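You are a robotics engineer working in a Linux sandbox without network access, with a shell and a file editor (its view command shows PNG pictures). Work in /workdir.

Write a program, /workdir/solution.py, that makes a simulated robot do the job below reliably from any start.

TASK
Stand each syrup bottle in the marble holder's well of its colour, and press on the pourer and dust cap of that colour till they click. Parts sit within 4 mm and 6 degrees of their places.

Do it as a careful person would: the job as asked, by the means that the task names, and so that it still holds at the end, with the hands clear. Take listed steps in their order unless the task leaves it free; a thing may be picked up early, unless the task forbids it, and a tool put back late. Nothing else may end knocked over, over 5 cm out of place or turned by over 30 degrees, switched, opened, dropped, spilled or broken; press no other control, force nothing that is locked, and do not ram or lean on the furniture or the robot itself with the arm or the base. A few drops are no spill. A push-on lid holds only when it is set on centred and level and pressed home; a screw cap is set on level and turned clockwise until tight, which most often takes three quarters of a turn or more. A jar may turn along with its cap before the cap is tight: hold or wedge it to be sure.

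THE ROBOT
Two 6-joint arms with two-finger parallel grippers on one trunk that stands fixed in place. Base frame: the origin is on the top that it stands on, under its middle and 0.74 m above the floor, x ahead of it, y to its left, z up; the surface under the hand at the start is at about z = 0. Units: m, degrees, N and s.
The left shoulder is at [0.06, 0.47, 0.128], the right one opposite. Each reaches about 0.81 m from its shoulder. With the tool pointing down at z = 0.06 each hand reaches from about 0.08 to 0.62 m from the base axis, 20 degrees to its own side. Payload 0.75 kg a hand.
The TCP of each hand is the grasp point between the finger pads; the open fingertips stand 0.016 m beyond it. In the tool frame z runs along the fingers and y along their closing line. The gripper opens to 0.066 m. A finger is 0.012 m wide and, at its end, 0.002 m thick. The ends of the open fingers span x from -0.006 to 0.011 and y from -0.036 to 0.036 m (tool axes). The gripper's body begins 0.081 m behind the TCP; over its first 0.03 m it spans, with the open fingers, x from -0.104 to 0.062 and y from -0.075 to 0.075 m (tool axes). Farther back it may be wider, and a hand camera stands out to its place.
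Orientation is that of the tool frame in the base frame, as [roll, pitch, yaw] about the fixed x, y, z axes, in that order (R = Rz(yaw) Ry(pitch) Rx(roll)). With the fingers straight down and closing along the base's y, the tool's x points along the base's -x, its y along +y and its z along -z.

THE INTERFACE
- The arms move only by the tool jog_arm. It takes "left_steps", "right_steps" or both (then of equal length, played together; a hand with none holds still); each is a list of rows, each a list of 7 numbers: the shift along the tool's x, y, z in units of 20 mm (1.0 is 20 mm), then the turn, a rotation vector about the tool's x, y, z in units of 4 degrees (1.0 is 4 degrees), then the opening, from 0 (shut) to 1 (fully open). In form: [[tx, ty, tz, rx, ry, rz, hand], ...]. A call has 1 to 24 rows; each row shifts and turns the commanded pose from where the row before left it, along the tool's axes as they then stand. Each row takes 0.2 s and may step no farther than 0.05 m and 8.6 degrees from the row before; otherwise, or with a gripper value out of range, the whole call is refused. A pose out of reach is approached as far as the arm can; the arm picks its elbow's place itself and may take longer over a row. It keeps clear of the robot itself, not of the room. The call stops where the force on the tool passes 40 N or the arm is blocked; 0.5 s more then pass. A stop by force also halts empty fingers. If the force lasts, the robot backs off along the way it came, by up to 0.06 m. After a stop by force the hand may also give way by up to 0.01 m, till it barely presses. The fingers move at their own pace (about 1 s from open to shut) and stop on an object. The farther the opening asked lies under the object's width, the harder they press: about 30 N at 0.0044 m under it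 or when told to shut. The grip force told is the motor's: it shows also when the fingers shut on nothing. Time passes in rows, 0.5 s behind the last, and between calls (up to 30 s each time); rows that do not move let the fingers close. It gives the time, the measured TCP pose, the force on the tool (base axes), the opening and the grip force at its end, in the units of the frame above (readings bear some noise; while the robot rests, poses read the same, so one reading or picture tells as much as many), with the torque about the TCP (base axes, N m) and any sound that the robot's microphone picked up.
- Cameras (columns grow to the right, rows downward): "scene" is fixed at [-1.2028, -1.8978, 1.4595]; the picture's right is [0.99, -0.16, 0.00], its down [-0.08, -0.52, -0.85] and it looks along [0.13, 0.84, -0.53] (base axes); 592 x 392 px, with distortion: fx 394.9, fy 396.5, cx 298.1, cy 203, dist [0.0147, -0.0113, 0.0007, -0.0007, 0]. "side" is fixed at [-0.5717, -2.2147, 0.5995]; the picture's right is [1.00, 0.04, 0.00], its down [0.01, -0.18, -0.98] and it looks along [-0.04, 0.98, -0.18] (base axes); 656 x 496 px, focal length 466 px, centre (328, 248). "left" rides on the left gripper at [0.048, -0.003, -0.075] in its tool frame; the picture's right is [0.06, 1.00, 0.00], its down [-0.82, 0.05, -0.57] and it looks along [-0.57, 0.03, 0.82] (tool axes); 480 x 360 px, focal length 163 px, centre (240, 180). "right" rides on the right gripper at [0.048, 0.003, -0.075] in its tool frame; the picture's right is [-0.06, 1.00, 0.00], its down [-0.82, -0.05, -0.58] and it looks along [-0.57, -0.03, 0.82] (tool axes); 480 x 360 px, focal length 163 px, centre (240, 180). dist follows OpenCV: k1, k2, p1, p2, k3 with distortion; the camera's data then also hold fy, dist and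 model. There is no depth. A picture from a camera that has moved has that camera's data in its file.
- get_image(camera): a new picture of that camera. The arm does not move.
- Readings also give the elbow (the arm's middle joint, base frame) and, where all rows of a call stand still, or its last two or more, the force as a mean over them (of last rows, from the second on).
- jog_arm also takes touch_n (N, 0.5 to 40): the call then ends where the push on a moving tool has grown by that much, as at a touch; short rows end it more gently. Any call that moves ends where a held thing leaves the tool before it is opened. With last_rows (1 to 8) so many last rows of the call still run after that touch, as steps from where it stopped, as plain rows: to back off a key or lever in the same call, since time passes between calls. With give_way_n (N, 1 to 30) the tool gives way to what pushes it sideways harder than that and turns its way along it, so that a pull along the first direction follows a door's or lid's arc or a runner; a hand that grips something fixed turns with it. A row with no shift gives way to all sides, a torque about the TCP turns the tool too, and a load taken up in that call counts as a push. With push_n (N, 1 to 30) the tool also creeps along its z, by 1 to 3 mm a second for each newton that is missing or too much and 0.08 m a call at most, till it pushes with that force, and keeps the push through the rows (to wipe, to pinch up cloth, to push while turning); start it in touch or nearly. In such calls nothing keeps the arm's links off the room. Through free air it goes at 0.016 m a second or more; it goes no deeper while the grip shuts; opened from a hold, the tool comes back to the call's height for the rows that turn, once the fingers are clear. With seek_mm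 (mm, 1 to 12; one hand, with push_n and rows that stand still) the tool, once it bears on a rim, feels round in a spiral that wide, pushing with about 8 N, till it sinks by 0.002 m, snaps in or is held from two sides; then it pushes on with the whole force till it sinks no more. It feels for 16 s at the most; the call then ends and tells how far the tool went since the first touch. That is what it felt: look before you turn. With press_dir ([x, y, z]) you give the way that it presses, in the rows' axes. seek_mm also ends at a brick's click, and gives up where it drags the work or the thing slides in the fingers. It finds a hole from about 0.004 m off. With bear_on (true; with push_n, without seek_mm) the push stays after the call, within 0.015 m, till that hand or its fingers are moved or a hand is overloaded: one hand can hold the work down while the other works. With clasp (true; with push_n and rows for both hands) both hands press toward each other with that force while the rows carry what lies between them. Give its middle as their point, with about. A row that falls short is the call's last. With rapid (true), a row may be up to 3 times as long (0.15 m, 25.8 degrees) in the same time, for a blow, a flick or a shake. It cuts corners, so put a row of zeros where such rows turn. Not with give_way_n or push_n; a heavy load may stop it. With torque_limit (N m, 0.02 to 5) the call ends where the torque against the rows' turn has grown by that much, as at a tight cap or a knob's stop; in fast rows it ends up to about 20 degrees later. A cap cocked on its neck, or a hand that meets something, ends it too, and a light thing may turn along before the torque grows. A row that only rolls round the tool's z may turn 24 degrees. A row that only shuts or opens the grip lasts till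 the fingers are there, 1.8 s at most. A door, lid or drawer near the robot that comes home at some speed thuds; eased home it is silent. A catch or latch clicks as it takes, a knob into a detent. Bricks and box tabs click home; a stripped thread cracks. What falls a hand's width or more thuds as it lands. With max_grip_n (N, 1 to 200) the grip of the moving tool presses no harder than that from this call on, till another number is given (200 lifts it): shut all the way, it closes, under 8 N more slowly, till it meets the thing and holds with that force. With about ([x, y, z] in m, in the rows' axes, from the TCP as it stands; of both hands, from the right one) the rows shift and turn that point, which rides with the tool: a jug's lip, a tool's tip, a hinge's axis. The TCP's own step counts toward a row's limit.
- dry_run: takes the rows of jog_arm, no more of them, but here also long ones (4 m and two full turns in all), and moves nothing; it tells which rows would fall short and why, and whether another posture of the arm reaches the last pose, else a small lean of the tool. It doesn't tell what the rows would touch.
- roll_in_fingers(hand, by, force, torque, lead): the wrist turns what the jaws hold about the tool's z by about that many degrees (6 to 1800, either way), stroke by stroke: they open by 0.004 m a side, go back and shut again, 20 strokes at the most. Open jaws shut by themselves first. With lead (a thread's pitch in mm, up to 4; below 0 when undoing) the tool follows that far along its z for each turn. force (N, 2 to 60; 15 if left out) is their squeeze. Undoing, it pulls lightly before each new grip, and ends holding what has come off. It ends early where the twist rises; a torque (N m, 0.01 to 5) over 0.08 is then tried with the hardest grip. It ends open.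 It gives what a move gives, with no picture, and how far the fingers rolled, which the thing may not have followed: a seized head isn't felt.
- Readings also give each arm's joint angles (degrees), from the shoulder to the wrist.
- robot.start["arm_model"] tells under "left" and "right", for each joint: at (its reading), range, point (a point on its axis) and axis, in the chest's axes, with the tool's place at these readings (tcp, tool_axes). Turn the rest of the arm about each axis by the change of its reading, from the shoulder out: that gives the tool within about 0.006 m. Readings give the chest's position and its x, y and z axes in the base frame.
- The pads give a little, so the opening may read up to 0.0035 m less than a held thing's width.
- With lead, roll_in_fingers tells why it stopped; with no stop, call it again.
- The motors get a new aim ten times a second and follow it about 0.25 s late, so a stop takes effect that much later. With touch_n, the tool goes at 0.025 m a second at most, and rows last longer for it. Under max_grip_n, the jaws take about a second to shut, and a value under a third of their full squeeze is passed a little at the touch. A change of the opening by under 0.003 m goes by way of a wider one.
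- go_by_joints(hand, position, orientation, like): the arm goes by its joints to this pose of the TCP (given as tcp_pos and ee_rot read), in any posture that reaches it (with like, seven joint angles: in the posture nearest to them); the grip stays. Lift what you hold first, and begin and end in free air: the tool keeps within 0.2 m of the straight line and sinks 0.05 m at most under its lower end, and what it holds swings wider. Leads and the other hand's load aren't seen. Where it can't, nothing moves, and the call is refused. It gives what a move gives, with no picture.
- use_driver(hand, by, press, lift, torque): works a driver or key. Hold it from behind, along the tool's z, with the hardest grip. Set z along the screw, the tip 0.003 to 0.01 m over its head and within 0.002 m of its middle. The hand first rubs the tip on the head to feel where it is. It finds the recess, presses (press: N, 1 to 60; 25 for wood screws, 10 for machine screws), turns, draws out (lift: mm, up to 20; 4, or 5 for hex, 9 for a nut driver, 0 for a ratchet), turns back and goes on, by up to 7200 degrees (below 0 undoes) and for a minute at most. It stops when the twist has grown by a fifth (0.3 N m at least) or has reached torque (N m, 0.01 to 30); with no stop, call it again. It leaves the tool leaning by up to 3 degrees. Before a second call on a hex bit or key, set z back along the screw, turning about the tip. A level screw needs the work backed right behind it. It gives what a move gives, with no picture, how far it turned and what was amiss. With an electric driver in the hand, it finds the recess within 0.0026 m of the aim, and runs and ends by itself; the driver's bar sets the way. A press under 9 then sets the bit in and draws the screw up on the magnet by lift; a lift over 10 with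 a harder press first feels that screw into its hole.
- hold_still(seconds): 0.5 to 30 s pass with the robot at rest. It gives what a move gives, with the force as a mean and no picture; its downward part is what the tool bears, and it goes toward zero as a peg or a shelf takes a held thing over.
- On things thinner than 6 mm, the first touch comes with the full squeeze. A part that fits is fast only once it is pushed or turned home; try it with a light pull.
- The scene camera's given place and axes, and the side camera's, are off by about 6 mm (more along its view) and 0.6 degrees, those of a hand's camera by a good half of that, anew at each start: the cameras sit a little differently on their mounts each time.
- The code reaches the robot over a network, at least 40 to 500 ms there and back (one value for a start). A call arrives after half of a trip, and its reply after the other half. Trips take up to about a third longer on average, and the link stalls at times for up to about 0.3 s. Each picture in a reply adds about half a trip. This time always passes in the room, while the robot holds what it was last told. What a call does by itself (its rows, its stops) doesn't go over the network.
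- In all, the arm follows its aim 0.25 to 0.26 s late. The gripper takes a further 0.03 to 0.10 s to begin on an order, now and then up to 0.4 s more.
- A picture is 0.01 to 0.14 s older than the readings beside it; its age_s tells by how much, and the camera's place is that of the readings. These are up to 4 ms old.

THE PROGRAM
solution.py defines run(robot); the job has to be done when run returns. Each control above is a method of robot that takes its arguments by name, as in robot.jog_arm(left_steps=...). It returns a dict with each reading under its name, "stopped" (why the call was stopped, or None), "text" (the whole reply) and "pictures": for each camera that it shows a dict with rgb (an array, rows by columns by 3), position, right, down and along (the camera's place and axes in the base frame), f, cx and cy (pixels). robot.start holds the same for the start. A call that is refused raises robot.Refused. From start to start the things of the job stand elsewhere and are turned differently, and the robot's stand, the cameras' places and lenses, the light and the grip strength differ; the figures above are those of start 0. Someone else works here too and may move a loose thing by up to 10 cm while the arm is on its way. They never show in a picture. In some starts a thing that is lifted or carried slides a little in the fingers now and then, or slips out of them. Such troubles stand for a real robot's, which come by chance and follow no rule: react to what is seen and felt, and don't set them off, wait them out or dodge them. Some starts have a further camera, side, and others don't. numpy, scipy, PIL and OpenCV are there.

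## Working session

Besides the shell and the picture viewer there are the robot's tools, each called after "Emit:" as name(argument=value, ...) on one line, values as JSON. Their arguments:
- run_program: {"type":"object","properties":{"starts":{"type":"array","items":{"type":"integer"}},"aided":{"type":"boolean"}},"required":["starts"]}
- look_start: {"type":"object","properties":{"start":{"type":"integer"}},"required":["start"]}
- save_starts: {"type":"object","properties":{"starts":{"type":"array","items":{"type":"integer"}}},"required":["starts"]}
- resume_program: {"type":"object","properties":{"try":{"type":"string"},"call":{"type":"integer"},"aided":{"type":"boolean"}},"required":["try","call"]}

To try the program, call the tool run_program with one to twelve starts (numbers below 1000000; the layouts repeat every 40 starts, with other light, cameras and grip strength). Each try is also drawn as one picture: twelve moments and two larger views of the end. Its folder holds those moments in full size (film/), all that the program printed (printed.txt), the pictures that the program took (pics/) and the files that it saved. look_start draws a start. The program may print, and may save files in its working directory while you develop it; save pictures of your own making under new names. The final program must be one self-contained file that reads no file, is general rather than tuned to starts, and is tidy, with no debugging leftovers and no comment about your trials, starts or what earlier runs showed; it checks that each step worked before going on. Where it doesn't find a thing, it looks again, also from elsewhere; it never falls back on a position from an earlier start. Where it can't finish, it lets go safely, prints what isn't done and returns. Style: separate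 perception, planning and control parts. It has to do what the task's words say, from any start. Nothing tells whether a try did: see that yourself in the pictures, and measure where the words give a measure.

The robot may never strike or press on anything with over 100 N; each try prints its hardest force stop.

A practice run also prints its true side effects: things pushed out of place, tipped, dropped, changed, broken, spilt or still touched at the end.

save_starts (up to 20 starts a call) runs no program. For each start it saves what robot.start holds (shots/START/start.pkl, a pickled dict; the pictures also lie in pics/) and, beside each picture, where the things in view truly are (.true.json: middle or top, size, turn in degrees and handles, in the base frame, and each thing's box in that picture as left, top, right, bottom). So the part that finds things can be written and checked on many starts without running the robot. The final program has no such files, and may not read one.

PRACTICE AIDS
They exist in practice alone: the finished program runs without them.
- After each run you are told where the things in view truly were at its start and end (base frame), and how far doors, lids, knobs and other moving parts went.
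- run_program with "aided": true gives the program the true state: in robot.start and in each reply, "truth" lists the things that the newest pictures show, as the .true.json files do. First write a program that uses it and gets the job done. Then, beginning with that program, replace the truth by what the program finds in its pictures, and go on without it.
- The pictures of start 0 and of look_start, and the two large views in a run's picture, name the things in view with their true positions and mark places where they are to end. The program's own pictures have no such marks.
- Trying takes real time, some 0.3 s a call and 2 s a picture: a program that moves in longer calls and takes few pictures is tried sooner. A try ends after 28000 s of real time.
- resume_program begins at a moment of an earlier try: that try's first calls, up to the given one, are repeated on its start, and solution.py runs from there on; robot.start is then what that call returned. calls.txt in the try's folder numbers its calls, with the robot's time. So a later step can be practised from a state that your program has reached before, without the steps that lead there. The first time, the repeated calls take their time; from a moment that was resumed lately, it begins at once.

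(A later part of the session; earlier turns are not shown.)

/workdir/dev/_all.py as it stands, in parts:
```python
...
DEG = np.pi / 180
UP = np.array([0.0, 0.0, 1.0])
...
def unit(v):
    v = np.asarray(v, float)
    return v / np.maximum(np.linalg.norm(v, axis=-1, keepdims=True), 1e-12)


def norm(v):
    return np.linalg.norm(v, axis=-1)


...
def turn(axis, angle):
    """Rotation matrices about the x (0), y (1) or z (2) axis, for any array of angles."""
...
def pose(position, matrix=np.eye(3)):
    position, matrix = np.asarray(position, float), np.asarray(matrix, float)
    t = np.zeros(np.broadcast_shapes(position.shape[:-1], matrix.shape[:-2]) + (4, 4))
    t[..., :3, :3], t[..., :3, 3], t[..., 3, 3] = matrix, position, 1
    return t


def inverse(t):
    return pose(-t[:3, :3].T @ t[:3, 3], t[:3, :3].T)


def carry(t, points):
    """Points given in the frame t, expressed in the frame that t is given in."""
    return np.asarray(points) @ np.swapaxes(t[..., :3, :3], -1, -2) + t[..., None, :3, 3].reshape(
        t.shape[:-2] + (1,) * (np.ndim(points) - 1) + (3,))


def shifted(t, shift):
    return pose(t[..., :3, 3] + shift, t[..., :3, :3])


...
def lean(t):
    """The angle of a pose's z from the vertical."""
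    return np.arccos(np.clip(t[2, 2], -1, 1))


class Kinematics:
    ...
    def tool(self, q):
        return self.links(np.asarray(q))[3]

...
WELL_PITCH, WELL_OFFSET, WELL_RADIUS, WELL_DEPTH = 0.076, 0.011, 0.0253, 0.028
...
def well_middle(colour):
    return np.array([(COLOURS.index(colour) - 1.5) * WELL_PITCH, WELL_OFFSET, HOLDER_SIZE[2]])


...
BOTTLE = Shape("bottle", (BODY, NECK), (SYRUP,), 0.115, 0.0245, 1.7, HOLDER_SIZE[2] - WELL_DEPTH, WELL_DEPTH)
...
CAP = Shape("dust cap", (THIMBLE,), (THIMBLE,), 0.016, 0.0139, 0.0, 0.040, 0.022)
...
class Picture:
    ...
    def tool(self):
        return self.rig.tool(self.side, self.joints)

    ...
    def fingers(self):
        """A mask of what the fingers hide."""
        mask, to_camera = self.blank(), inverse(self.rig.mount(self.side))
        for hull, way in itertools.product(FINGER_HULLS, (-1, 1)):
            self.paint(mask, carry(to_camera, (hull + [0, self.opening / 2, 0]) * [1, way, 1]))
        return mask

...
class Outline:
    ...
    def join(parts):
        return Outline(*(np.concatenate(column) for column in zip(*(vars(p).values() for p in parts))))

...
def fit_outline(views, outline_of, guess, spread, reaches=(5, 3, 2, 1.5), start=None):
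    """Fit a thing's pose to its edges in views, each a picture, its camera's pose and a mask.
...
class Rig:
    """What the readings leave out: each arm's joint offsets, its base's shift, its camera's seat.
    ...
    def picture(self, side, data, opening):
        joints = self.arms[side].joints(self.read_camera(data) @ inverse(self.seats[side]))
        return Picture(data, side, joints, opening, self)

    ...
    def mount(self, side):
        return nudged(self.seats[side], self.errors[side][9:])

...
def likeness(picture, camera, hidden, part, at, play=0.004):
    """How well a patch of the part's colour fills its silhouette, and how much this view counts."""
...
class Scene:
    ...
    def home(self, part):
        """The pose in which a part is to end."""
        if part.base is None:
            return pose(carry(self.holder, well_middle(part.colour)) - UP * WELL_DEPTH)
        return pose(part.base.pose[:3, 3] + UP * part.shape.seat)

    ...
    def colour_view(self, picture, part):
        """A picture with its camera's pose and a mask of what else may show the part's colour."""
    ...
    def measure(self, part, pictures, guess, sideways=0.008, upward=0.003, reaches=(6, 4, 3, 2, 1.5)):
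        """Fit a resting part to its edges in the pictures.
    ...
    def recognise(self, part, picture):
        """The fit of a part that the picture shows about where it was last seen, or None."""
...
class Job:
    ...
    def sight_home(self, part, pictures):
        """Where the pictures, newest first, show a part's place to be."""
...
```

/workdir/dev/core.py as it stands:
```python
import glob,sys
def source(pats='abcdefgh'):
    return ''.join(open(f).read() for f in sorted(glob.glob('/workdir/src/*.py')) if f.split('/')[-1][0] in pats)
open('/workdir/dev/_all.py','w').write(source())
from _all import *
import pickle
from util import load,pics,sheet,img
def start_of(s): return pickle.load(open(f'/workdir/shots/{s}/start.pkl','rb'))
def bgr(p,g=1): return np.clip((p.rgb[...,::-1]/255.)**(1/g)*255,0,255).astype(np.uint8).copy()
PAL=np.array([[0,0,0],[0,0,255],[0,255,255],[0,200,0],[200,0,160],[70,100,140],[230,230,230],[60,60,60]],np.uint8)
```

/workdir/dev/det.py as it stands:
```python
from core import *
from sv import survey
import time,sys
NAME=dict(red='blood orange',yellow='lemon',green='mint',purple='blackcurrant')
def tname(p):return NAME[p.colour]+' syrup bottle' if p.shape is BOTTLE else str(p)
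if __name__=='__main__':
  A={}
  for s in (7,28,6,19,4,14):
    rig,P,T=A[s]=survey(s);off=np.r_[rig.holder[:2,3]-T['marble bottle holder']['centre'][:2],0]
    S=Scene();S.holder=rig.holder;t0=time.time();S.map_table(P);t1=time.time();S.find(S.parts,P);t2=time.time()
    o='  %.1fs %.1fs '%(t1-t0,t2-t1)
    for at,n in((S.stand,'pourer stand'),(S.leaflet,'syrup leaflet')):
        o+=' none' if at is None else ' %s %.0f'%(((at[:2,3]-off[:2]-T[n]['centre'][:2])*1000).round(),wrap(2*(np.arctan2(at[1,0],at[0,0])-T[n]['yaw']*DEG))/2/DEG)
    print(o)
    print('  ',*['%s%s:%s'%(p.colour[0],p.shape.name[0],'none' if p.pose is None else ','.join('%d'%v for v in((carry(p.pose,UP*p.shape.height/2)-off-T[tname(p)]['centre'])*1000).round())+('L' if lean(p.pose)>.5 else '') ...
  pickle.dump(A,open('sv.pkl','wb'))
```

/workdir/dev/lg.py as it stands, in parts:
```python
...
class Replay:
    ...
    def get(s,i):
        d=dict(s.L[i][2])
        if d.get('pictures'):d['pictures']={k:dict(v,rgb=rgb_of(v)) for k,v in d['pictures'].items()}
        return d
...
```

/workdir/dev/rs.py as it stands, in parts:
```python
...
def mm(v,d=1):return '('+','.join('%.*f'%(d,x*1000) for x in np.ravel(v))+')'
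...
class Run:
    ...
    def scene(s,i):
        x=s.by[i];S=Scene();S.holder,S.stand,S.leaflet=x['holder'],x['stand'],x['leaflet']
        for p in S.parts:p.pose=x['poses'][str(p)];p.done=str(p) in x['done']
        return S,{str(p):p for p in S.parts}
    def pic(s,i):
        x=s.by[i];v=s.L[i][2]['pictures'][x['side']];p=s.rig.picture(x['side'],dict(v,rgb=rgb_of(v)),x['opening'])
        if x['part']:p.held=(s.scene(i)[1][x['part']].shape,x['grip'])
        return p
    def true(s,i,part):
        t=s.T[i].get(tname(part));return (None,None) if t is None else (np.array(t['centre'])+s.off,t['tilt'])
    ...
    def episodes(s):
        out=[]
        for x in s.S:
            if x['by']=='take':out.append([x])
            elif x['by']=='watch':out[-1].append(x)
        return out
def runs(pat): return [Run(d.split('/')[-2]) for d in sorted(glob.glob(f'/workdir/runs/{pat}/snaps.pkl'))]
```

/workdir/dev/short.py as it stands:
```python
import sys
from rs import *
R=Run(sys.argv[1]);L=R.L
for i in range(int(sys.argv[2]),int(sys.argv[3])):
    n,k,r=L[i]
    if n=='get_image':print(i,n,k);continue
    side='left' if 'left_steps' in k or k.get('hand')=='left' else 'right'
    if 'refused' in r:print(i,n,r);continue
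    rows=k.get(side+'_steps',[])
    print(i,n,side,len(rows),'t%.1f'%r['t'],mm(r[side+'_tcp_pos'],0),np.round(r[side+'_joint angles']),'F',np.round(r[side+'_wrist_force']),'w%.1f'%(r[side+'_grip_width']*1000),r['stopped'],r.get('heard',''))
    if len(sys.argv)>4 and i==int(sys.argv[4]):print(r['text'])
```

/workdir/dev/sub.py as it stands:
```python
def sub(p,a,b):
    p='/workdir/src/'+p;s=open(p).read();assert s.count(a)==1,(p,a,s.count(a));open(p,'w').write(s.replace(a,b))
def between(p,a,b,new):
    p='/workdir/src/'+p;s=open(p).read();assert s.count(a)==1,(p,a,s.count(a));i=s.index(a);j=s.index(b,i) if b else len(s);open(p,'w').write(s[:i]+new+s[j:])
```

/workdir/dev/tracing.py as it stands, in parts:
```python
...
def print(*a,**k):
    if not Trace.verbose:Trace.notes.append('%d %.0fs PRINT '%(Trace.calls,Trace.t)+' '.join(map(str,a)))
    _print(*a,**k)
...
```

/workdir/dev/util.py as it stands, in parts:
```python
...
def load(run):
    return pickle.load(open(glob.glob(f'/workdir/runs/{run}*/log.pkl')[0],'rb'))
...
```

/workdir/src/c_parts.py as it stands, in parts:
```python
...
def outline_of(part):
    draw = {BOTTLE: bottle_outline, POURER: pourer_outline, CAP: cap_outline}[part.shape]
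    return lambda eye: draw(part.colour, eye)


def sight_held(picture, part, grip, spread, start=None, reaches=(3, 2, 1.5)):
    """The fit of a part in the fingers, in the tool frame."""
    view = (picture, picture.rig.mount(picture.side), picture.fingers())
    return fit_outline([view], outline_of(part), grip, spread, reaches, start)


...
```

```bash
cd /workdir/dev && cat pl.py layouts.py; ls ../shots | wc -l; python - <<'E'
import json,glob
for s in range(40):
    T={}
    for f in glob.glob(f'/workdir/shots/{s}/pics/*.true.json'):
        d=json.load(open(f))
        for t in (d if isinstance(d,list) else d.get('things',[])):T[t['name']]=t
    if s==0:print(list(T)); print(T['red pourer'])
    print(s,[ (n.replace(' ','')[:8],t['tilt'],[round(x*1000) for x in t['centre']]) for n,t in T.items() if t.get('tilt',0)>20 and ('pourer' in n or 'cap' in n or 'bottle' in n)])
E
```

```text
from core import *
from det import tname
import time,sys,os
from layouts import truth
A=pickle.load(open('sv.pkl','rb'));os.chdir('/workdir')
class Tab:
    def bare(s,m):
        x,y=np.meshgrid(np.arange(-.1,.6,.005),np.arange(-.5,.5,.005),indexing='ij');return np.dstack([x,y,0*x]).reshape(-1,3)
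def scene_of(s):
    T=A[s][2] if s in A else truth(s);S=Scene();S.table=Tab()
    at=lambda n:pose(np.r_[T[n]['centre'][:2],0],turn(2,T[n]['yaw']*DEG)) if n in T else None
    S.holder,S.stand,S.leaflet=at('marble bottle holder'),at('pourer stand'),at('syrup leaflet')
    for p in S.parts:
        t=T.get(tname(p))
        if t:
            R=np.eye(3) if t['centre'][2]>.02 else turn(2,s*1.3)@turn(1,np.pi/2);p.pose=pose(t['centre']-R@UP*p.shape.height/2,R)
    return S
for s in eval(sys.argv[1]):
    S=scene_of(s);rig=Rig(start_of(s));Q={};PL=Planner(S,rig);park={h:PL.overlook(h,0,.25,.3) for h in SIDES};Q.update(park);o=[];t0=time.time()
    for sh in SHAPES:
        todo=[p for p in S.parts if p.shape is sh]
        while todo:
            for p in todo:
                if p.pose is None:p.pose=S.home(p);p.done=True
            todo=[p for p in todo if not p.done]
            M=[(PL.plan(p),p) for p in todo];ok=[x for x in M if x[0]]
            if not ok:
                for p in todo:o.append('FAIL '+str(p));p.pose=S.home(p)
                break
            m,p=min(ok,key=lambda x:x[0].cost);h=m.side;oth=SIDES[1-SIDES.index(h)];Q[oth]=park[oth];fl=''
            def go(q,held=None,w=.05):
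                global fl
                R=PL.reach(h,w,held);r=R.route(Q[h],q)
                if r is None:
                    r=R.detour(Q[h],q);fl+='D' if r else '!'
                Q[h]=q;return r
            go(rig.joints(h,lookout(m.grasp)));g=inverse(m.grasp)@p.pose;ly=lean(p.pose)>.5;p.pose=None
            T,c=PL.settings(h,p,inverse(g)[None],m.goal,m.final);r=go(rig.joints(h,lookout(T[0])),(sh,g),sh.width)
            p.pose=m.goal;p.done=m.final
            o.append('%s%s%d:%.0f%s%s'%(h[0].upper(),'_' if ly else '',round(np.arcsin(-inverse(g)[2,0]*-1)/DEG) if 0 else round(np.arccos(-T[0,2,2])/DEG),m.cost,'' if m.final else '>',fl))
            if len(o)>25:break
        o.append('|')
    print(s,'%.0fs'%(time.time()-t0),*o,flush=True)
import json,glob,pickle,numpy as np
import cv2
def truth(s):
    T={}
    for f in glob.glob(f'shots/{s}/pics/*.true.json'):
        for t in json.load(open(f))['things']: T[t['name']]=t
    return T
if __name__=='__main__':
  for s in range(40):
    T=truth(s); d=pickle.load(open(f'shots/{s}/start.pkl','rb'))
    print('==',s,d['left_tcp_pos'],d['right_tcp_pos'],list(d['pictures']), d['pictures']['left']['f'],d['pictures']['right']['f'])
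    if s<6:
      for n,t in T.items(): print('  ',n,t['centre'],t['size'],t['yaw'],t['tilt'])
    else: print('  ',sorted(T))
40
['marble bottle holder', 'blood orange syrup bottle', 'lemon syrup bottle', 'mint syrup bottle', 'blackcurrant syrup bottle', 'red pourer', 'red dust cap', 'yellow pourer', 'yellow dust cap', 'green pourer', 'green dust cap', 'purple pourer', 'purple dust cap', 'pourer stand', 'syrup leaflet']
{'name': 'red pourer', 'centre': [0.183, -0.377, 0.031], 'size': [0.027, 0.027, 0.062], 'yaw': 19.0, 'tilt': 0, 'foot_top_z': [0.0, 0.062]}
0 []
1 []
2 []
3 []
4 []
5 []
6 []
7 [('purplepo', 90, [448, -294, 13])]
8 []
9 []
10 []
11 []
12 []
13 [('redpoure', 90, [367, -298, 13])]
14 []
15 []
16 []
17 []
18 []
19 []
20 [('redpoure', 90, [277, -69, 13])]
21 []
22 []
23 []
24 []
25 []
26 []
27 []
28 [('greenpou', 90, [327, -35, 13])]
29 [('yellowpo', 90, [365, -496, 13])]
30 []
31 [('greenpou', 90, [364, -133, 13])]
32 []
33 []
34 []
35 []
36 []
37 []
38 []
39 []
```

View /workdir/start0/pics/000_scene.png

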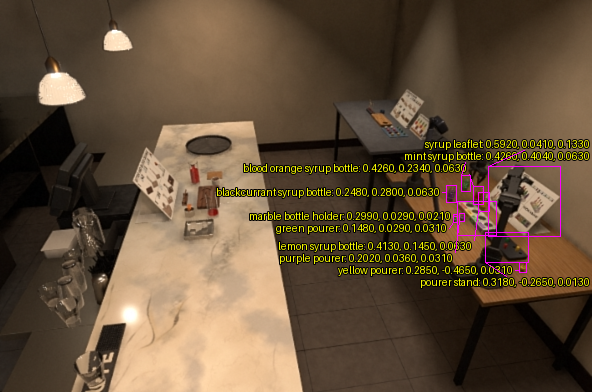

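```bash
cd /workdir/dev && grep -h "TRUTH moved" ../runs/01[34]*/notes.txt | cut -c1-140 | head -40; python - <<'E'
from sub import *
between('c_parts.py','def sight_held','def likeness','''def sight_held(picture, part, grip, spread, start=None, reaches=(3, 2, 1.5)):
    """The fit of a part in the fingers, in the tool frame."""
    view = (picture, picture.rig.mount(picture.side), picture.fingers())
    return fit_outline([view], outline_of(part), grip, spread, reaches, start)


def pivots(shape, grip):
    """The nudges that turn a held part by one radian about the tool's axes through the pads."""
    return np.hstack([np.cross(np.eye(3), -shape.hold * grip[:3, 2]), np.eye(3)])


def sight_gripped(picture, part, grip):
    """The pose in the tool frame of a part that the fingers have shut on but not lifted."""
    up = picture.tool[2, :3]
    shifts = np.array([0.0015 * np.cross(up, [0, 1, 0]), 0.0004 * up, [0, 0.0005, 0]])
    ways = np.vstack([np.pad(shifts, ((0, 0), (0, 3))), 1 * DEG * pivots(part.shape, grip)])
    fit = sight_held(picture, part, grip, ways.T @ ways, reaches=(4, 3, 2, 1.5))
    return fit.pose if fit.quality > 0.4 else grip


def follow_held(picture, part, grip):
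    """The part's pose in the tool frame now that it may have slid or swung from `grip`; None if unseen."""
    shape, hold = part.shape, carry(grip, UP * part.shape.hold)
    down = unit(-picture.tool[2, :3] * [1, 0, 1])

    def fitted(at, slide, twist, reaches):
        roll, swing, _ = pivots(shape, at)
        ways = np.array([np.r_[slide * down, 0, 0, 0], twist * swing, 1 * DEG * roll])
        play = np.diag(np.r_[[0.1 * slide] * 3, [0.1 * DEG] * 3] ** 2)
        return sight_held(picture, part, at, ways.T @ ways + play, reaches=reaches)

    near = fitted(grip, 0.003, 2 * DEG, (3, 2, 1.5))
    if near.quality < 0.65:
        hanging = np.arctan2(np.cross(grip[:3, 2], -down)[1], grip[:3, 2] @ -down)
        twists = np.r_[np.array([-16, -8, 8, 16]) * DEG, np.linspace(0, hanging, 1 + int(abs(hanging) / (8 * DEG)))]
        starts = [pose(hold + slide * down, turn(1, twist)) @ shifted(grip, -hold)
                  for slide in np.arange(-0.003, 0.013, 0.003) for twist in twists]
        far = max((fitted(start, 0.003, 5 * DEG, (4, 2.5, 1.5)) for start in starts),
                  key=lambda fit: fit.matched - 0.5 * fit.expected)
        if far.quality > max(0.6, near.quality + 0.15) and far.matched > near.matched:
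            return far.pose
    if near.quality < 0.4:
        return None
    return grip if shape is not BOTTLE and norm((near.pose - grip)[:3, 3]) < 0.0008 else near.pose


''')
E
cat > held2.py <<'E'
from rs import *
import time
for R in runs('014*')+runs('013*'):
  for ep in R.episodes():
    part=R.scene(ep[0]['i'])[1][ep[0]['about']];at=ep[0]['poses'][str(part)];sh=part.shape
    if len(ep)<2 or ep[1]['opening']<.005:continue
    p0=R.pic(ep[0]['i']);g=inverse(p0.tool)@at;g=shifted(g,-carry(g,UP*sh.hold)*[0,1,0]);g=g0=sight_gripped(p0,part,g);o=[];flag=False
    for x in ep[1:]:
        p=R.pic(x['i']);r=follow_held(p,part,g)
        if r is None:o.append('None w%.0f'%(x['opening']*1000));flag=True;continue
        g=r;q=sight_held(p,part,g,[1e-5]*6,reaches=(1.5,));d=carry(g,UP*sh.hold)-carry(g0,UP*sh.hold);t=R.true(x['i'],part)[1]
        l=lean(p.tool@g)/DEG
        o.append('%s q%.2f l%.0f/%s'%(mm(d[::2],0),q.quality,l,t))
        flag|=q.quality<.6 or norm(d)>.002 or abs(l-t)>4
    if flag:print(R.name,ep[0]['i'],part,' | '.join(o[:7]))
E
OMP_NUM_THREADS=1 python held2.py
```

```text
470 789s TRUTH moved red dust cap [0.284, -0.278, 0.04] [0.286, -0.341, 0.04] 0
265 479s TRUTH moved green pourer [0.158, -0.085, 0.031] [0.17, -0.043, 0.014] 90
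418 727s TRUTH moved red dust cap [0.109, -0.092, 0.016] [0.108, -0.098, 0.014] 0
502 985s TRUTH moved red dust cap [0.145, -0.001, 0.019] [0.145, -0.007, 0.014] 0
546 956s TRUTH moved red dust cap [0.133, -0.002, 0.018] [0.133, -0.007, 0.014] 0
613 1076s TRUTH moved red dust cap [0.191, 0.084, 0.021] [0.188, 0.089, 0.014] 0
641 1123s TRUTH moved red dust cap [0.113, 0.079, 0.129] [-0.12, 0.099, -0.178] 129
642 1125s TRUTH moved red dust cap [-0.12, 0.099, -0.178] [-0.043, 0.11, -0.732] 89
388 654s TRUTH moved purple pourer [0.295, -0.065, 0.155] [0.3, -0.058, 0.154] 0
521 864s TRUTH moved red pourer [0.257, 0.166, 0.154] [0.255, 0.16, 0.155] 2
522 866s TRUTH moved red pourer [0.255, 0.16, 0.155] [0.257, 0.166, 0.154] 0
320 582s TRUTH moved red pourer [0.301, -0.129, 0.029] [0.311, -0.102, 0.014] 90
581 983s TRUTH moved mint syrup bottle [0.172, -0.109, 0.077] [0.169, -0.115, 0.078] 6
584 987s TRUTH moved green pourer [0.168, -0.117, 0.155] [0.171, -0.109, 0.154] 0
014_start0 203 purple bottle (0,-0) q0.65 l1/1 | (0,0) q0.59 l1/2 | (0,0) q0.71 l2/2 | (0,-0) q0.73 l1/2
014_start0 473 green pourer (1,-1) q0.78 l86/90 | (1,-1) q0.69 l1/5 | (1,-1) q0.45 l1/6
014_start1 178 purple bottle (0,-0) q0.72 l1/1 | (0,-0) q0.65 l1/1 | (0,-0) q0.69 l0/1 | (3,5) q0.71 l1/1
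014_start11 240 green bottle (-2,1) q0.73 l78/79 | (-1,2) q0.56 l7/10 | (-1,1) q0.59 l7/8 | (-1,1) q0.63 l1/1
014_start6 324 purple pourer (0,0) q0.87 l0/0 | (0,0) q0.71 l1/1 | (0,0) q0.61 l2/2 | (0,0) q0.60 l13/14
014_start7 291 yellow pourer (0,0) q0.72 l1/1 | (0,-0) q0.81 l3/1 | (0,-0) q0.69 l3/1 | (2,3) q0.89 l3/1
014_start7 364 purple pourer (1,-1) q0.71 l86/90 | (1,-1) q0.50 l3/7 | (1,-1) q0.52 l3/7 | (1,-1) q0.74 l7/9 | (1,-1) q0.66 l7/9
014_start8 427 purple dust cap (0,0) q0.92 l0/0 | (0,0) q0.58 l0/1 | (0,0) q0.70 l0/2
014_start9 77 yellow bottle (0,0) q0.89 l1/1 | (0,-0) q0.85 l2/1 | (1,6) q0.92 l1/1 | (1,6) q0.90 l0/1
```

```bash
cd /workdir/dev && cat > seat.py <<'E'
from rs import *
import sys
def cases(shape,pat='014*'):
  for R in runs(pat):
    for ep in R.episodes():
        S,P=R.scene(ep[0]['i']);part=P[ep[0]['about']];at=ep[0]['poses'][str(part)];sh=part.shape
        if sh is not shape or len(ep)<4 or ep[1]['opening']<.005:continue
        p0=R.pic(ep[0]['i']);g=inverse(p0.tool)@at;g=shifted(g,-carry(g,UP*sh.hold)*[0,1,0]);g=sight_gripped(p0,part,g);pics=[]
        for x in ep[1:4]:
            p=R.pic(x['i']);r=follow_held(p,part,g);g=g if r is None else r;p.held=(sh,g);pics.append((x['i'],p,g))
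        i,p,g=pics[2];S,P=R.scene(i);part=P[str(part)]
        c,t=R.true(i,part)
        if part.base is None:
            h=R.T[i]['marble bottle holder'];b=carry(pose(np.r_[h['centre'][:2],0],turn(2,h['yaw']*DEG)),well_middle(part.colour)-UP*WELL_DEPTH)+R.off
        else:b=R.true(i,part.base)[0]+UP*(sh.seat-part.base.shape.height/2)
        if norm((c-b)[:2])>.02:continue
        yield R,i,S,part,[p,pics[1][1]],carry(p.tool@g,UP*sh.height/2),c-b
if __name__=='__main__':
  class J:pass
  for shape in eval(sys.argv[1]):
    E=[]
    for R,i,S,part,pics,centre,true in cases(shape):
        j=J();j.scene=S
        try:goal=Job.sight_home(j,part,pics)
        except Mishap as m:print(R.name,i,m);continue
        e=centre-goal[:3,3]-true;t=pics[0].tool;a=unit(t[:3,0]*[1,1,0]);b=unit(t[:3,1]*[1,1,0]);e=np.array([e@a,e@b,e[2]]);E.append(e*1000)
        if norm(e[:2])>.0016 or abs(e[2])>.003:print(R.name,i,part,mm(e),'slope %.0f'%(np.arccos(-t[2,2])/DEG),mm(goal[:3,3]-S.home(part)[:3,3]))
    print(shape.name,len(E),'mean',np.mean(E,0),'sd',np.std(E,0))
E
OMP_NUM_THREADS=1 python seat.py "[CAP]" & OMP_NUM_THREADS=1 python seat.py "[POURER,BOTTLE]"; wait
```

```text
014_start0 655 yellow dust cap (2.4,0.4,1.9) slope 26 (-1.3,1.6,-0.4)
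014_start12 473 yellow dust cap (1.4,1.2,0.4) slope 18 (1.3,1.1,-0.7)
014_start6 611 yellow dust cap (2.2,1.3,2.3) slope 34 (-1.3,1.5,-1.0)
014_start8 374 red dust cap (2.6,0.3,2.7) slope 26 (0.4,-0.8,-0.7)
dust cap 42 mean [0.36 0.11 0.49] sd [0.94 0.49 1.06]
014_start0 413 purple pourer (1.2,1.3,1.9) slope 0 (-0.9,1.2,-0.0)
014_start10 222 red pourer (-1.8,-0.4,-1.3) slope 8 (-0.3,-0.2,-0.5)
014_start3 229 purple pourer (-1.7,-0.6,-3.0) slope 4 (1.3,-1.7,1.2)
014_start6 335 purple pourer (0.5,-1.7,0.4) slope 8 (-2.0,0.3,-0.3)
014_start9 577 green pourer (-3.8,-0.1,-2.7) slope 25 (-0.9,-1.9,2.0)
pourer 46 mean [-0.41 -0.15 -0.3 ] sd [0.87 0.56 0.97]
014_start0 157 green bottle (1.8,-1.4,1.0) slope 18 (0.1,0.3,-0.3)
014_start0 216 purple bottle (2.2,-0.8,1.0) slope 27 (0.1,0.1,-0.3)
014_start10 85 yellow bottle (-2.9,1.1,0.0) slope 8 (-0.2,-0.2,-0.1)
014_start11 88 purple bottle (-1.8,-2.2,0.9) slope 9 (-0.0,0.2,-1.0)
014_start11 214 red bottle (1.8,-0.0,1.1) slope 10 (0.4,0.0,0.2)
014_start2 165 purple bottle (-1.4,1.7,0.6) slope 10 (0.1,-0.4,0.3)
014_start2 203 green bottle (-3.1,-0.4,-0.2) slope 12 (0.5,0.0,1.0)
014_start3 89 red bottle (-1.6,-0.4,0.7) slope 0 (-0.2,0.1,-0.1)
014_start3 196 purple bottle (2.0,-1.9,0.5) slope 18 (-0.5,-0.0,0.6)
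014_start4 130 green bottle (-1.6,-1.1,-0.1) slope 10 (0.0,0.4,-0.6)
014_start4 209 purple bottle (-0.2,-2.3,0.1) slope 10 (0.1,-0.1,-0.4)
014_start8 150 purple bottle (-0.9,-1.4,0.1) slope 9 (-0.1,0.3,0.6)
014_start9 153 green bottle (1.4,-1.8,0.5) slope 19 (-0.5,0.2,-0.0)
bottle 48 mean [ 0.04 -0.22  0.49] sd [1.1  0.98 0.49]
```

```bash
cd /workdir/dev && cat > rec.py <<'E'
from rs import *
import sys,collections
by=sys.argv[1];C=collections.Counter();Q=collections.defaultdict(list)
for R in runs('014*'):
    for x in R.S:
        if x['by']!=by:continue
        i=x['i'];S,P=R.scene(i);part=P[x['about']]
        if part.pose is None:continue
        p=R.pic(i);f=S.recognise(part,p);c,t=R.true(i,part);C[part.shape.name,f is not None]+=1
        e=carry((f.pose if f else part.pose),UP*part.shape.height/2)-c
        if f:Q[part.shape.name].append(f.quality)
        if f is None or norm(e)>.009 or (lean(part.pose)>.5):
            m=S.measure(part,[p],part.pose);v=S.colour_view(p,part)
            print(R.name[4:],i,part,'FOUND' if f else 'none',mm(e,0),'lean %.0f T%s'%(lean(part.pose)/DEG,t),'q%.2f/%d'%(m.quality,m.expected),np.round(likeness(*v,part,m.pose,.001),2))
print(C)
for k,v in Q.items():print(k,np.percentile(v,[0,5,50]))
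E
OMP_NUM_THREADS=1 python rec.py approach > /tmp/a.txt & OMP_NUM_THREADS=1 python rec.py put_home > /tmp/b.txt; wait; tail -40 /tmp/a.txt; tail -22 /tmp/b.txt
```

```text
start0 269 green pourer none (-12,-44,17) lean 0 T90 q0.11/102 [0. 1.]
start0 308 green pourer none (-3,-5,13) lean 0 T90 q0.47/101 [0.59 1.  ]
start0 311 green pourer none (-5,-11,12) lean 0 T90 q0.34/108 [0.62 1.  ]
start0 350 green pourer none (-4,-5,13) lean 0 T90 q0.50/100 [0.6 1. ]
start0 354 green pourer none (-5,-11,11) lean 0 T90 q0.38/109 [0.61 1.  ]
start0 465 green pourer FOUND (-1,0,-0) lean 81 T90 q0.85/168 [0.87 1.  ]
start0 468 green pourer FOUND (-1,0,-5) lean 84 T90 q0.89/175 [0.88 1.  ]
start11 231 green bottle FOUND (4,-5,4) lean 89 T92 q0.95/56 [0.87 1.  ]
start11 235 green bottle FOUND (4,-4,5) lean 90 T92 q1.00/53 [0.85 1.  ]
start12 249 yellow pourer FOUND (9,3,-1) lean 0 T0 q0.89/104 [0.88 1.  ]
start12 252 yellow pourer FOUND (9,3,-1) lean 0 T0 q0.93/122 [0.9 1. ]
start12 279 green pourer FOUND (7,7,-3) lean 0 T0 q0.94/127 [0.9 1. ]
start12 283 green pourer FOUND (7,8,-4) lean 0 T0 q0.93/145 [0.91 1.  ]
start2 220 purple pourer FOUND (-8,-4,-2) lean 0 T0 q0.91/98 [0.89 1.  ]
start7 354 purple pourer FOUND (-1,-1,-2) lean 85 T90 q0.89/172 [0.86 1.  ]
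start7 358 purple pourer FOUND (-1,-1,-0) lean 82 T90 q0.87/174 [0.88 1.  ]
start9 324 red pourer none (-14,-34,17) lean 0 T90 q0.11/101 [0. 1.]
start9 362 red pourer none (-3,-7,17) lean 0 T90 q0.40/99 [0.72 1.  ]
start9 400 red pourer none (-3,-7,17) lean 0 T90 q0.40/99 [0.71 1.  ]
start9 438 red pourer none (-3,-7,17) lean 0 T90 q0.45/99 [0.69 1.  ]
start9 476 red pourer none (-4,-7,17) lean 0 T90 q0.38/99 [0.69 1.  ]
start9 514 red pourer none (-4,-7,17) lean 0 T90 q0.32/99 [0.7 1. ]
start9 552 red pourer none (-4,-7,17) lean 0 T90 q0.39/99 [0.68 1.  ]
start9 554 red pourer none (-8,-13,15) lean 0 T90 q0.39/107 [0.64 1.  ]
Counter({('dust cap', True): 118, ('pourer', True): 110, ('bottle', True): 105, ('pourer', False): 13})
bottle [0.69 0.8  0.88]
pourer [0.75 0.78 0.9 ]
dust cap [0.72 0.83 0.95]
start3 373 red pourer none (0,-0,0) lean 0 T0 q0.88/101 [0.35 0.  ]
start4 257 yellow pourer none (-1,-0,0) lean 0 T0 q0.88/101 [0.43 0.  ]
start4 294 purple pourer none (-0,-2,0) lean 0 T0 q0.72/102 [0.28 0.  ]
start4 329 red pourer none (1,-0,0) lean 0 T0 q0.67/102 [0.25 0.  ]
start4 367 green pourer none (-1,-2,0) lean 0 T0 q0.79/102 [0.26 0.  ]
start4 516 purple dust cap none (-0,-2,-0) lean 0 T0 q0.75/60 [0.33 0.  ]
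start6 307 yellow pourer none (1,-1,0) lean 0 T0 q0.73/98 [0.35 0.  ]
start6 350 purple pourer none (1,-0,0) lean 0 T0 q0.85/91 [0. 0.]
start6 384 green pourer none (-1,-1,0) lean 0 T0 q0.82/96 [0.26 0.  ]
start6 455 red pourer none (-1,-0,0) lean 0 T0 q0.81/102 [0.47 0.  ]
start7 246 green pourer none (-1,-0,0) lean 0 T0 q0.73/102 [0.42 0.  ]
start7 279 red pourer none (-0,0,0) lean 0 T0 q0.81/102 [0.4 0. ]
start7 349 yellow pourer none (1,-3,0) lean 0 T0 q0.65/104 [0.34 0.  ]
start8 232 purple pourer none (-1,-2,0) lean 0 T0 q0.84/103 [0.22 0.  ]
start8 264 green pourer none (0,-0,0) lean 0 T0 q0.78/100 [0.08 0.  ]
start8 290 red pourer none (1,1,0) lean 0 T0 q0.93/115 [0.48 0.  ]
start9 197 purple bottle none (-1,-2,-1) lean 0 T0 q0.93/72 [0. 0.]
start9 276 purple pourer none (0,1,0) lean 0 T0 q0.92/96 [0.16 0.  ]
Counter({('bottle', True): 47, ('dust cap', True): 39, ('pourer', False): 30, ('pourer', True): 15, ('dust cap', False): 2, ('bottle', False): 1})
bottle [0.65 0.73 0.86]
pourer [0.75 0.8  0.89]
dust cap [0.52 0.55 0.7 ]
```

```bash
cd /workdir && grep -h "heard" runs/01[34]*/notes.txt | awk '{$1="";$2="";print}' | sort | uniq -c; grep -h -B4 "did not go in" runs/01[34]*/notes.txt | grep -v "^--" | grep "lowered\|bear\|PRINT\|over" | cut -c1-110 | awk '{$2="";print}' | head -90
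```

```text
     94   heard snap
      2   heard thud
      1   heard thud, thud, thud
157  over TRUE(3,-1,39) tilt 1
159  lowered in 2 (4.3,-0.2,28.7) TRUE(7,-1,28) tilt 0
160  bear 6.0 (0.9,2.5,27.4) TRUE(5,0,27) tilt 3
160  PRINT The green bottle did not go in; lining it up again.
167  over TRUE(3,-2,39) tilt 2
169  lowered in 2 (1.2,-1.3,27.5) TRUE(4,-3,27) tilt 1
170  bear 6.0 (0.5,0.9,27.3) TRUE(4,-2,27) tilt 3
170  PRINT The green bottle did not go in; lining it up again.
386  over TRUE(2,4,30) tilt 1
388  lowered in 2 (-0.4,2.9,25.6) TRUE(0,5,22) tilt 0
389  bear 6.0 (-1.1,-0.3,25.4) TRUE(0,5,21) tilt 1
389  PRINT The purple dust cap did not go in; lining it up again.
395  over TRUE(2,4,30) tilt 1
398  lowered in 3 (-0.3,3.1,25.3) TRUE(1,7,21) tilt 0
399  bear 6.0 (-1.0,-0.4,25.1) TRUE(1,6,21) tilt 1
399  PRINT The purple dust cap did not go in; lining it up again.
441  over TRUE(1,2,33) tilt 1
444  lowered in 3 (-0.7,2.8,24.9) TRUE(1,4,22) tilt 1
445  bear 6.0 (-1.9,-1.1,24.7) TRUE(0,4,21) tilt 1
445  PRINT The green dust cap did not go in; lining it up again.
449  over TRUE(1,2,33) tilt 0
451  lowered in 2 (-0.6,2.8,23.3) TRUE(0,4,21) tilt 1
452  bear 6.0 (-1.6,-0.6,23.1) TRUE(0,4,21) tilt 1
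452  PRINT The green dust cap did not go in; lining it up again.
480  over TRUE(1,5,33) tilt 0
483  lowered in 3 (-1.6,0.3,24.3) TRUE(0,3,22) tilt 3
484  bear 6.0 (-2.9,-2.9,24.4) TRUE(0,3,21) tilt 2
484  PRINT The purple dust cap did not go in; lining it up again.
491  over TRUE(1,4,32) tilt 3
493  lowered in 2 (-0.6,-0.2,24.6) TRUE(1,4,22) tilt 3
494  bear 6.0 (-2.4,-4.5,24.8) TRUE(0,2,21) tilt 2
494  PRINT The purple dust cap did not go in; lining it up again.
190  over TRUE(1,-1,41) tilt 3
192  lowered in 2 (2.9,-3.1,27.5) TRUE(3,-4,28) tilt 1
193  bear 6.0 (0.7,1.1,26.8) TRUE(2,-2,27) tilt 4
193  PRINT The purple bottle did not go in; lining it up again.
202  over TRUE(2,-3,42) tilt 2
205  lowered in 3 (2.1,-2.3,26.8) TRUE(3,-3,28) tilt 1
206  bear 6.0 (0.6,1.8,26.2) TRUE(2,-1,27) tilt 3
206  PRINT The purple bottle did not go in; lining it up again.
371  over TRUE(-2,-1,26) tilt 7
373  lowered in 2 (0.8,2.0,14.8) TRUE(-2,-1,16) tilt 5
374  bear 6.0 (-0.5,-1.0,13.8) TRUE(-2,-1,15) tilt 9
374  PRINT The purple pourer did not go in; lining it up again.
443  over TRUE(0,3,32) tilt 0
445  lowered in 2 (-0.5,0.5,24.9) TRUE(0,4,21) tilt 1
446  bear 6.0 (-2.7,-3.6,22.5) TRUE(-1,0,19) tilt 1
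446  PRINT The green dust cap did not go in; lining it up again.
518  over TRUE(0,3,28) tilt 1
520  lowered in 2 (-0.8,0.5,28.8) TRUE(0,4,22) tilt 2
521  bear 6.0 (-2.4,-5.9,29.0) TRUE(0,3,21) tilt 1
521  PRINT The red dust cap did not go in; lining it up again.
```

```bash
cd /workdir/dev && python - <<'E'
from rs import *
R=Run('014_start11')
for i in list(range(112,122))+list(range(238,258)):
    n,k,r=R.L[i];t=[t for t in r.get('truth',[]) if t['name']=='mint syrup bottle']
    print(i,n,len(k.get('left_steps',[])),r.get('left_tcp_pos'),r.get('left_ee_rot'),r.get('left_grip_width'),t and (t[0]['centre'],t[0]['tilt']),r.get('heard',''))
E
cat > home.py <<'E'
from rs import *
import collections
Q=collections.defaultdict(list)
for R in runs('014*'):
    for x in R.S[::1]:
        if x['by']=='put_home':
            i=x['i'];S,P=R.scene(i);part=P[x['about']];p=R.pic(i)
            f=S.measure(part,[p],S.home(part),.004,.002);Q[part.shape.name,'there'].append((f.quality,f.expected))
            if part.shape is not CAP:
                nx=[q for q in S.parts if q.base is part][0];f=S.measure(nx,[p],S.home(nx),.004,.002);Q[nx.shape.name,'absent'].append((f.quality,f.expected))
        if x['by']=='tour' and x['by2']=='get_bearings' and x['i']%3==0:
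            i=x['i'];S,P=R.scene(i);p=R.pic(i)
            for part in S.parts[::3]:
                f=S.measure(part,[p],S.home(part),.004,.002)
                if f.expected>25:Q['bottle','absent'].append((f.quality,f.expected))
for k,v in sorted(Q.items()):print(k,len(v),np.percentile(v,[0,5,50,95,100],axis=0).T.ravel())
E
OMP_NUM_THREADS=1 python home.py
```

```text
112 jog_arm 5 [0.4689, 0.4329, 0.1262] [176.0, 8.2, 165.9] 0.0501 ([0.468, 0.431, 0.063], 0) 
113 jog_arm 3 [0.4688, 0.4328, 0.1236] [176.0, 8.2, 165.9] 0.0501 ([0.468, 0.431, 0.063], 0) 
114 jog_arm 1 [0.4685, 0.4323, 0.1229] [176.3, 8.1, 165.9] 0.0243 ([0.468, 0.431, 0.063], 0) 
115 get_image 0 None None None ([0.468, 0.431, 0.063], 0) 
116 jog_arm 6 [0.4691, 0.4339, 0.1483] [176.1, 8.1, 166.3] 0.0243 ([0.468, 0.433, 0.088], 0) 
117 get_image 0 None None None ([0.468, 0.433, 0.088], 0) 
118 jog_arm 7 [0.4729, 0.4347, 0.266] [175.8, 7.7, 167.7] 0.0121 ([0.491, 0.529, 0.031], 89) thud
119 jog_arm 24 [0.474, 0.4349, 0.2665] [175.7, 8.1, 167.9] 0.0 ([0.472, 0.531, 0.022], 92) 
120 jog_arm 8 [0.4731, 0.4338, 0.3347] [175.8, 9.2, 168.5] 0.0 ([0.472, 0.531, 0.022], 92) 
121 jog_arm 1 [0.4731, 0.4332, 0.3353] [175.9, 9.1, 168.5] 0.066 ([0.472, 0.531, 0.022], 92) 
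238 jog_arm 5 [0.4769, 0.5851, 0.0227] [175.1, -45.0, -98.5] 0.0504 ([0.472, 0.531, 0.022], 92) 
239 jog_arm 1 [0.476, 0.5847, 0.0206] [174.7, -45.2, -98.3] 0.0243 ([0.471, 0.531, 0.022], 92) 
240 get_image 0 None None None ([0.471, 0.531, 0.022], 92) 
241 jog_arm 6 [0.4787, 0.5841, 0.0454] [174.5, -45.8, -97.6] 0.0235 ([0.475, 0.531, 0.036], 79) 
242 get_image 0 None None None ([0.475, 0.531, 0.036], 79) 
243 jog_arm 13 [0.4706, 0.5818, 0.2503] [174.8, -46.2, -95.9] 0.0235 ([0.461, 0.53, 0.239], 75) 
244 go_by_joints 0 [0.4708, 0.581, 0.2515] [175.2, -46.4, -96.2] 0.0235 ([0.462, 0.529, 0.24], 75) 
245 jog_arm 3 [0.4709, 0.5803, 0.2523] [174.9, -46.6, -95.8] 0.0235 ([0.462, 0.529, 0.241], 75) 
246 jog_arm 18 [0.405, 0.6013, 0.2052] [177.5, 33.3, -169.8] 0.0235 ([0.418, 0.607, 0.149], 10) 
247 get_image 0 None None None ([0.418, 0.607, 0.149], 10) 
248 jog_arm 13 [0.4266, 0.6009, 0.1253] [177.9, 32.5, -170.8] 0.0235 ([0.437, 0.609, 0.068], 9) 
249 jog_arm 11 [0.4262, 0.6033, 0.1338] [177.1, 32.3, -171.7] 0.0235 ([0.437, 0.611, 0.076], 8) 
250 jog_arm 11 [0.4272, 0.6033, 0.1333] [177.6, 32.4, -171.3] 0.0235 ([0.438, 0.611, 0.076], 8) 
251 get_image 0 None None None ([0.438, 0.611, 0.076], 8) 
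252 jog_arm 12 [0.4323, 0.6062, 0.1333] [176.4, 24.7, -171.1] 0.0235 ([0.435, 0.611, 0.074], 1) 
253 get_image 0 None None None ([0.435, 0.611, 0.074], 1) 
254 jog_arm 4 [0.4311, 0.6063, 0.1285] [176.5, 24.6, -171.0] 0.0235 ([0.434, 0.611, 0.069], 1) 
255 jog_arm 4 [0.4323, 0.6067, 0.1238] [176.5, 24.7, -170.9] 0.0235 ([0.435, 0.612, 0.064], 1) 
256 jog_arm 4 [0.4333, 0.607, 0.1219] [176.6, 25.1, -170.9] 0.0235 ([0.436, 0.612, 0.063], 0) 
257 jog_arm 4 [0.4339, 0.6071, 0.1221] [176.6, 25.4, -170.9] 0.0235 ([0.436, 0.612, 0.063], 0) 
('bottle', 'absent') 226 [  0.     0.02   0.19   0.36   0.51  39.    57.25 101.5  128.   130.  ]
('bottle', 'there') 48 [ 0.67  0.74  0.86  0.94  0.95 72.   72.35 78.   80.   82.  ]
('dust cap', 'absent') 45 [ 0.06  0.14  0.23  0.36  0.52 50.   60.4  70.   81.8  86.  ]
('dust cap', 'there') 41 [ 0.49  0.5   0.71  0.79  0.83 60.   60.   70.   77.   82.  ]
('pourer', 'absent') 48 [  0.06   0.07   0.18   0.31   0.37  94.    99.   104.   122.65 144.  ]
('pourer', 'there') 45 [  0.63   0.72   0.85   0.93   0.96  91.    96.4  102.   133.   150.  ]
```

```bash
cd /workdir/dev && sed -n 134,146p ../runs/014_start7/notes.txt | cut -c1-170; python short.py 014_start7 293 306;  sed -n 168,200p ../runs/014_start7/notes.txt | cut -c1-150; python - <<'E'
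from core import *
r=Rig(start_of(0));print(r.arms['left'].limits/DEG,r.arms['left'].crank/DEG,r.arms['left'].upper,r.arms['left'].fore,r.arms['left'].hand)
E
```

```text
284 478s  recognise yellow pourer q0.82/83 e(1,0,0)
285 481s  settled in 1 (0.8,-0.3,0.4)
286 481s  recognise yellow pourer q0.77/100 e(1,1,-1)
286 481s  measure yellow pourer 2 q0.77/183 d(0.1,0.5,-1.3) e(1,1,-1)
289 486s  lowered in 3 (-0.8,0.6,1.2) 
291 488s  gripped hold(2.8,-0.0,8.4) ax(-25.8,0.1) -> hold(3.0,0.2,8.3) ax(-25.5,0.8) w 25.5 e(0,2,-1)
293 490s  held hold(3.0,0.2,8.3) ax(-25.5,0.8) q0.63/70 w 25.5 e(1,1,-1) lean 1 T1
295 495s carried final (270,90,155) slope 26 q (69,34,59,0,62,-5)
296 495s  held hold(3.0,0.2,8.3) ax(-25.5,0.8) q0.47/70 w 25.5 e(-1,2,-1) lean 0 T1
296 495s  measure yellow bottle 1 q0.94/80 d(-0.5,1.7,0.4) e(-1,0,-0)
302 511s PRINT Trying again: the right arm does not come to its place.
304 516s carried relay (111,-81,32) slope 26 q (76,8,125,28,29,-58)
305 516s  held hold(3.0,0.2,8.3) ax(-25.5,0.8) q0.49/70 w 25.5 e(-1,2,-2) lean 0 T1
293 get_image {'camera': 'right'}
294 jog_arm right 5 t491.3 (408,-93,113) [ 43.  19.   0.  90.  15.  50. -40.] F [ 0.  0. -4.] w25.5 None 
295 jog_arm right 15 t494.9 (267,79,254) [69. 33.  0. 40.  0. 81. -5.] F [ -3. -10.  -6.] w25.5 None 
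296 get_image {'camera': 'right'}
297 jog_arm right 12 t498.0 (268,97,182) [70. 34.  0. 52.  0. 69. -4.] F [3. 9. 2.] w25.5 None 
298 jog_arm right 10 t500.6 (270,96,177) [70. 34.  0. 52.  0. 68. -5.] F [ 4. 11.  2.] w25.5 None 
299 jog_arm right 10 t503.1 (269,95,180) [70. 34.  0. 52.  0. 68. -5.] F [ 4. 11.  2.] w25.5 None 
300 jog_arm right 10 t505.7 (267,96,181) [70. 34.  0. 52.  0. 68. -5.] F [ 4. 10.  2.] w25.5 None 
301 jog_arm right 10 t508.3 (270,95,179) [70. 34.  0. 53.  0. 67. -5.] F [ 3. 12.  2.] w25.5 None 
302 jog_arm right 10 t510.9 (269,96,186) [70. 34.  0. 52.  0. 68. -5.] F [4. 8. 2.] w25.5 None 
303 jog_arm right 6 t512.7 (268,95,229) [70. 36.  0. 40.  0. 78. -4.] F [ -4. -11.  -5.] w25.5 None 
304 jog_arm right 16 t516.5 (116,-92,128) [ 75.  -4.   0. 118.  18.  46. -46.] F [2. 5. 0.] w25.5 None 
305 get_image {'camera': 'right'}
345 588s  bear 6 (-0.3,0.6,-0.1) TRUE(0,0,-1) tilt 0
348 592s  released TRUE(0,0,-1) tilt 0
349 592s == take purple pourer right at (448,-295,21) slope 35
354 601s  recognise purple pourer q0.77/132 e(-1,-1,-1)
357 609s  settled in 3 (0.6,0.3,0.2)
358 609s  recognise purple pourer q0.77/129 e(-0,-0,-2)
358 609s  measure purple pourer 2 q0.73/259 d(0.8,0.2,1.1) e(-0,-0,-0)
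362 616s  lowered in 4 (-0.8,0.4,-0.7) 
364 617s  gripped hold(3.1,0.0,7.6) ax(-47.2,-0.8) -> hold(3.3,-0.2,7.6) ax(-48.3,-0.6) w 25.5 e(-0,0,-0)
366 619s  held hold(3.3,-0.2,7.6) ax(-48.3,-0.6) q0.69/75 w 25.5 e(-1,-1,-1) lean 83 T90
368 625s carried final (296,-61,154) slope 48 q (67,1,117,-44,20,51)
369 625s  held hold(3.3,-0.2,7.6) ax(-48.3,-0.6) q0.57/75 w 25.5 e(0,1,-0) lean 0 T7
369 625s  measure purple bottle 1 q0.93/70 d(1.0,-0.3,0.4) e(-1,-0,-0)
370 628s  settled in 1 (0.2,0.2,-1.0)
371 628s  held hold(3.3,-0.2,7.6) ax(-48.3,-0.6) q0.53/75 w 25.5 e(0,1,1) lean 0 T7
371 628s  measure purple bottle 2 q0.81/142 d(0.5,-0.7,1.0) e(-1,-1,0)
371 628s  over TRUE(-2,-1,26) tilt 7
373 631s  lowered in 2 (0.8,2.0,14.8) TRUE(-2,-1,16) tilt 5
374 633s  bear 6.0 (-0.5,-1.0,13.8) TRUE(-2,-1,15) tilt 9
374 633s PRINT The purple pourer did not go in; lining it up again.
376 635s  held hold(3.3,-0.2,7.6) ax(-48.3,-0.6) q0.41/75 w 25.5 e(-0,1,0) lean 0 T9
376 635s  measure purple bottle 1 q0.94/63 d(0.9,-0.5,0.8) e(-1,-0,0)
377 638s  settled in 1 (0.5,-0.3,-1.4)
378 638s  held hold(3.3,-0.2,7.6) ax(-48.3,-0.6) q0.35/75 w 25.5 e(-0,0,0) lean 0 T9
378 638s  measure purple bottle 2 q0.83/136 d(1.0,-0.2,0.5) e(-1,-0,0)
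378 638s  over TRUE(-1,-1,27) tilt 9
380 642s  lowered in 2 (0.7,2.6,14.8) TRUE(-2,1,15) tilt 8
381 643s  bear 6.0 (-1.3,-1.8,11.7) TRUE(1,2,11) tilt 20
382 644s  bear 6 (-0.9,-2.2,6.5) TRUE(3,3,6) tilt 22
383 646s  bear 10 (0.2,-0.7,5.5) TRUE(3,4,5) tilt 22
384 647s  bear 14 (-0.1,-0.4,4.7) TRUE(3,4,5) tilt 21
385 649s  bear 18 (-0.8,-2.5,1.5) TRUE(2,1,4) tilt 15
386 650s heard snap
[[-175.  175.]
 [-104.   70.]
 [   2.  178.]
 [-175.  175.]
 [-105.  126.]
 [-175.  175.]] 11.227868019742344 0.3058700868015701 0.30000648326327883 0.1997499937421776
```

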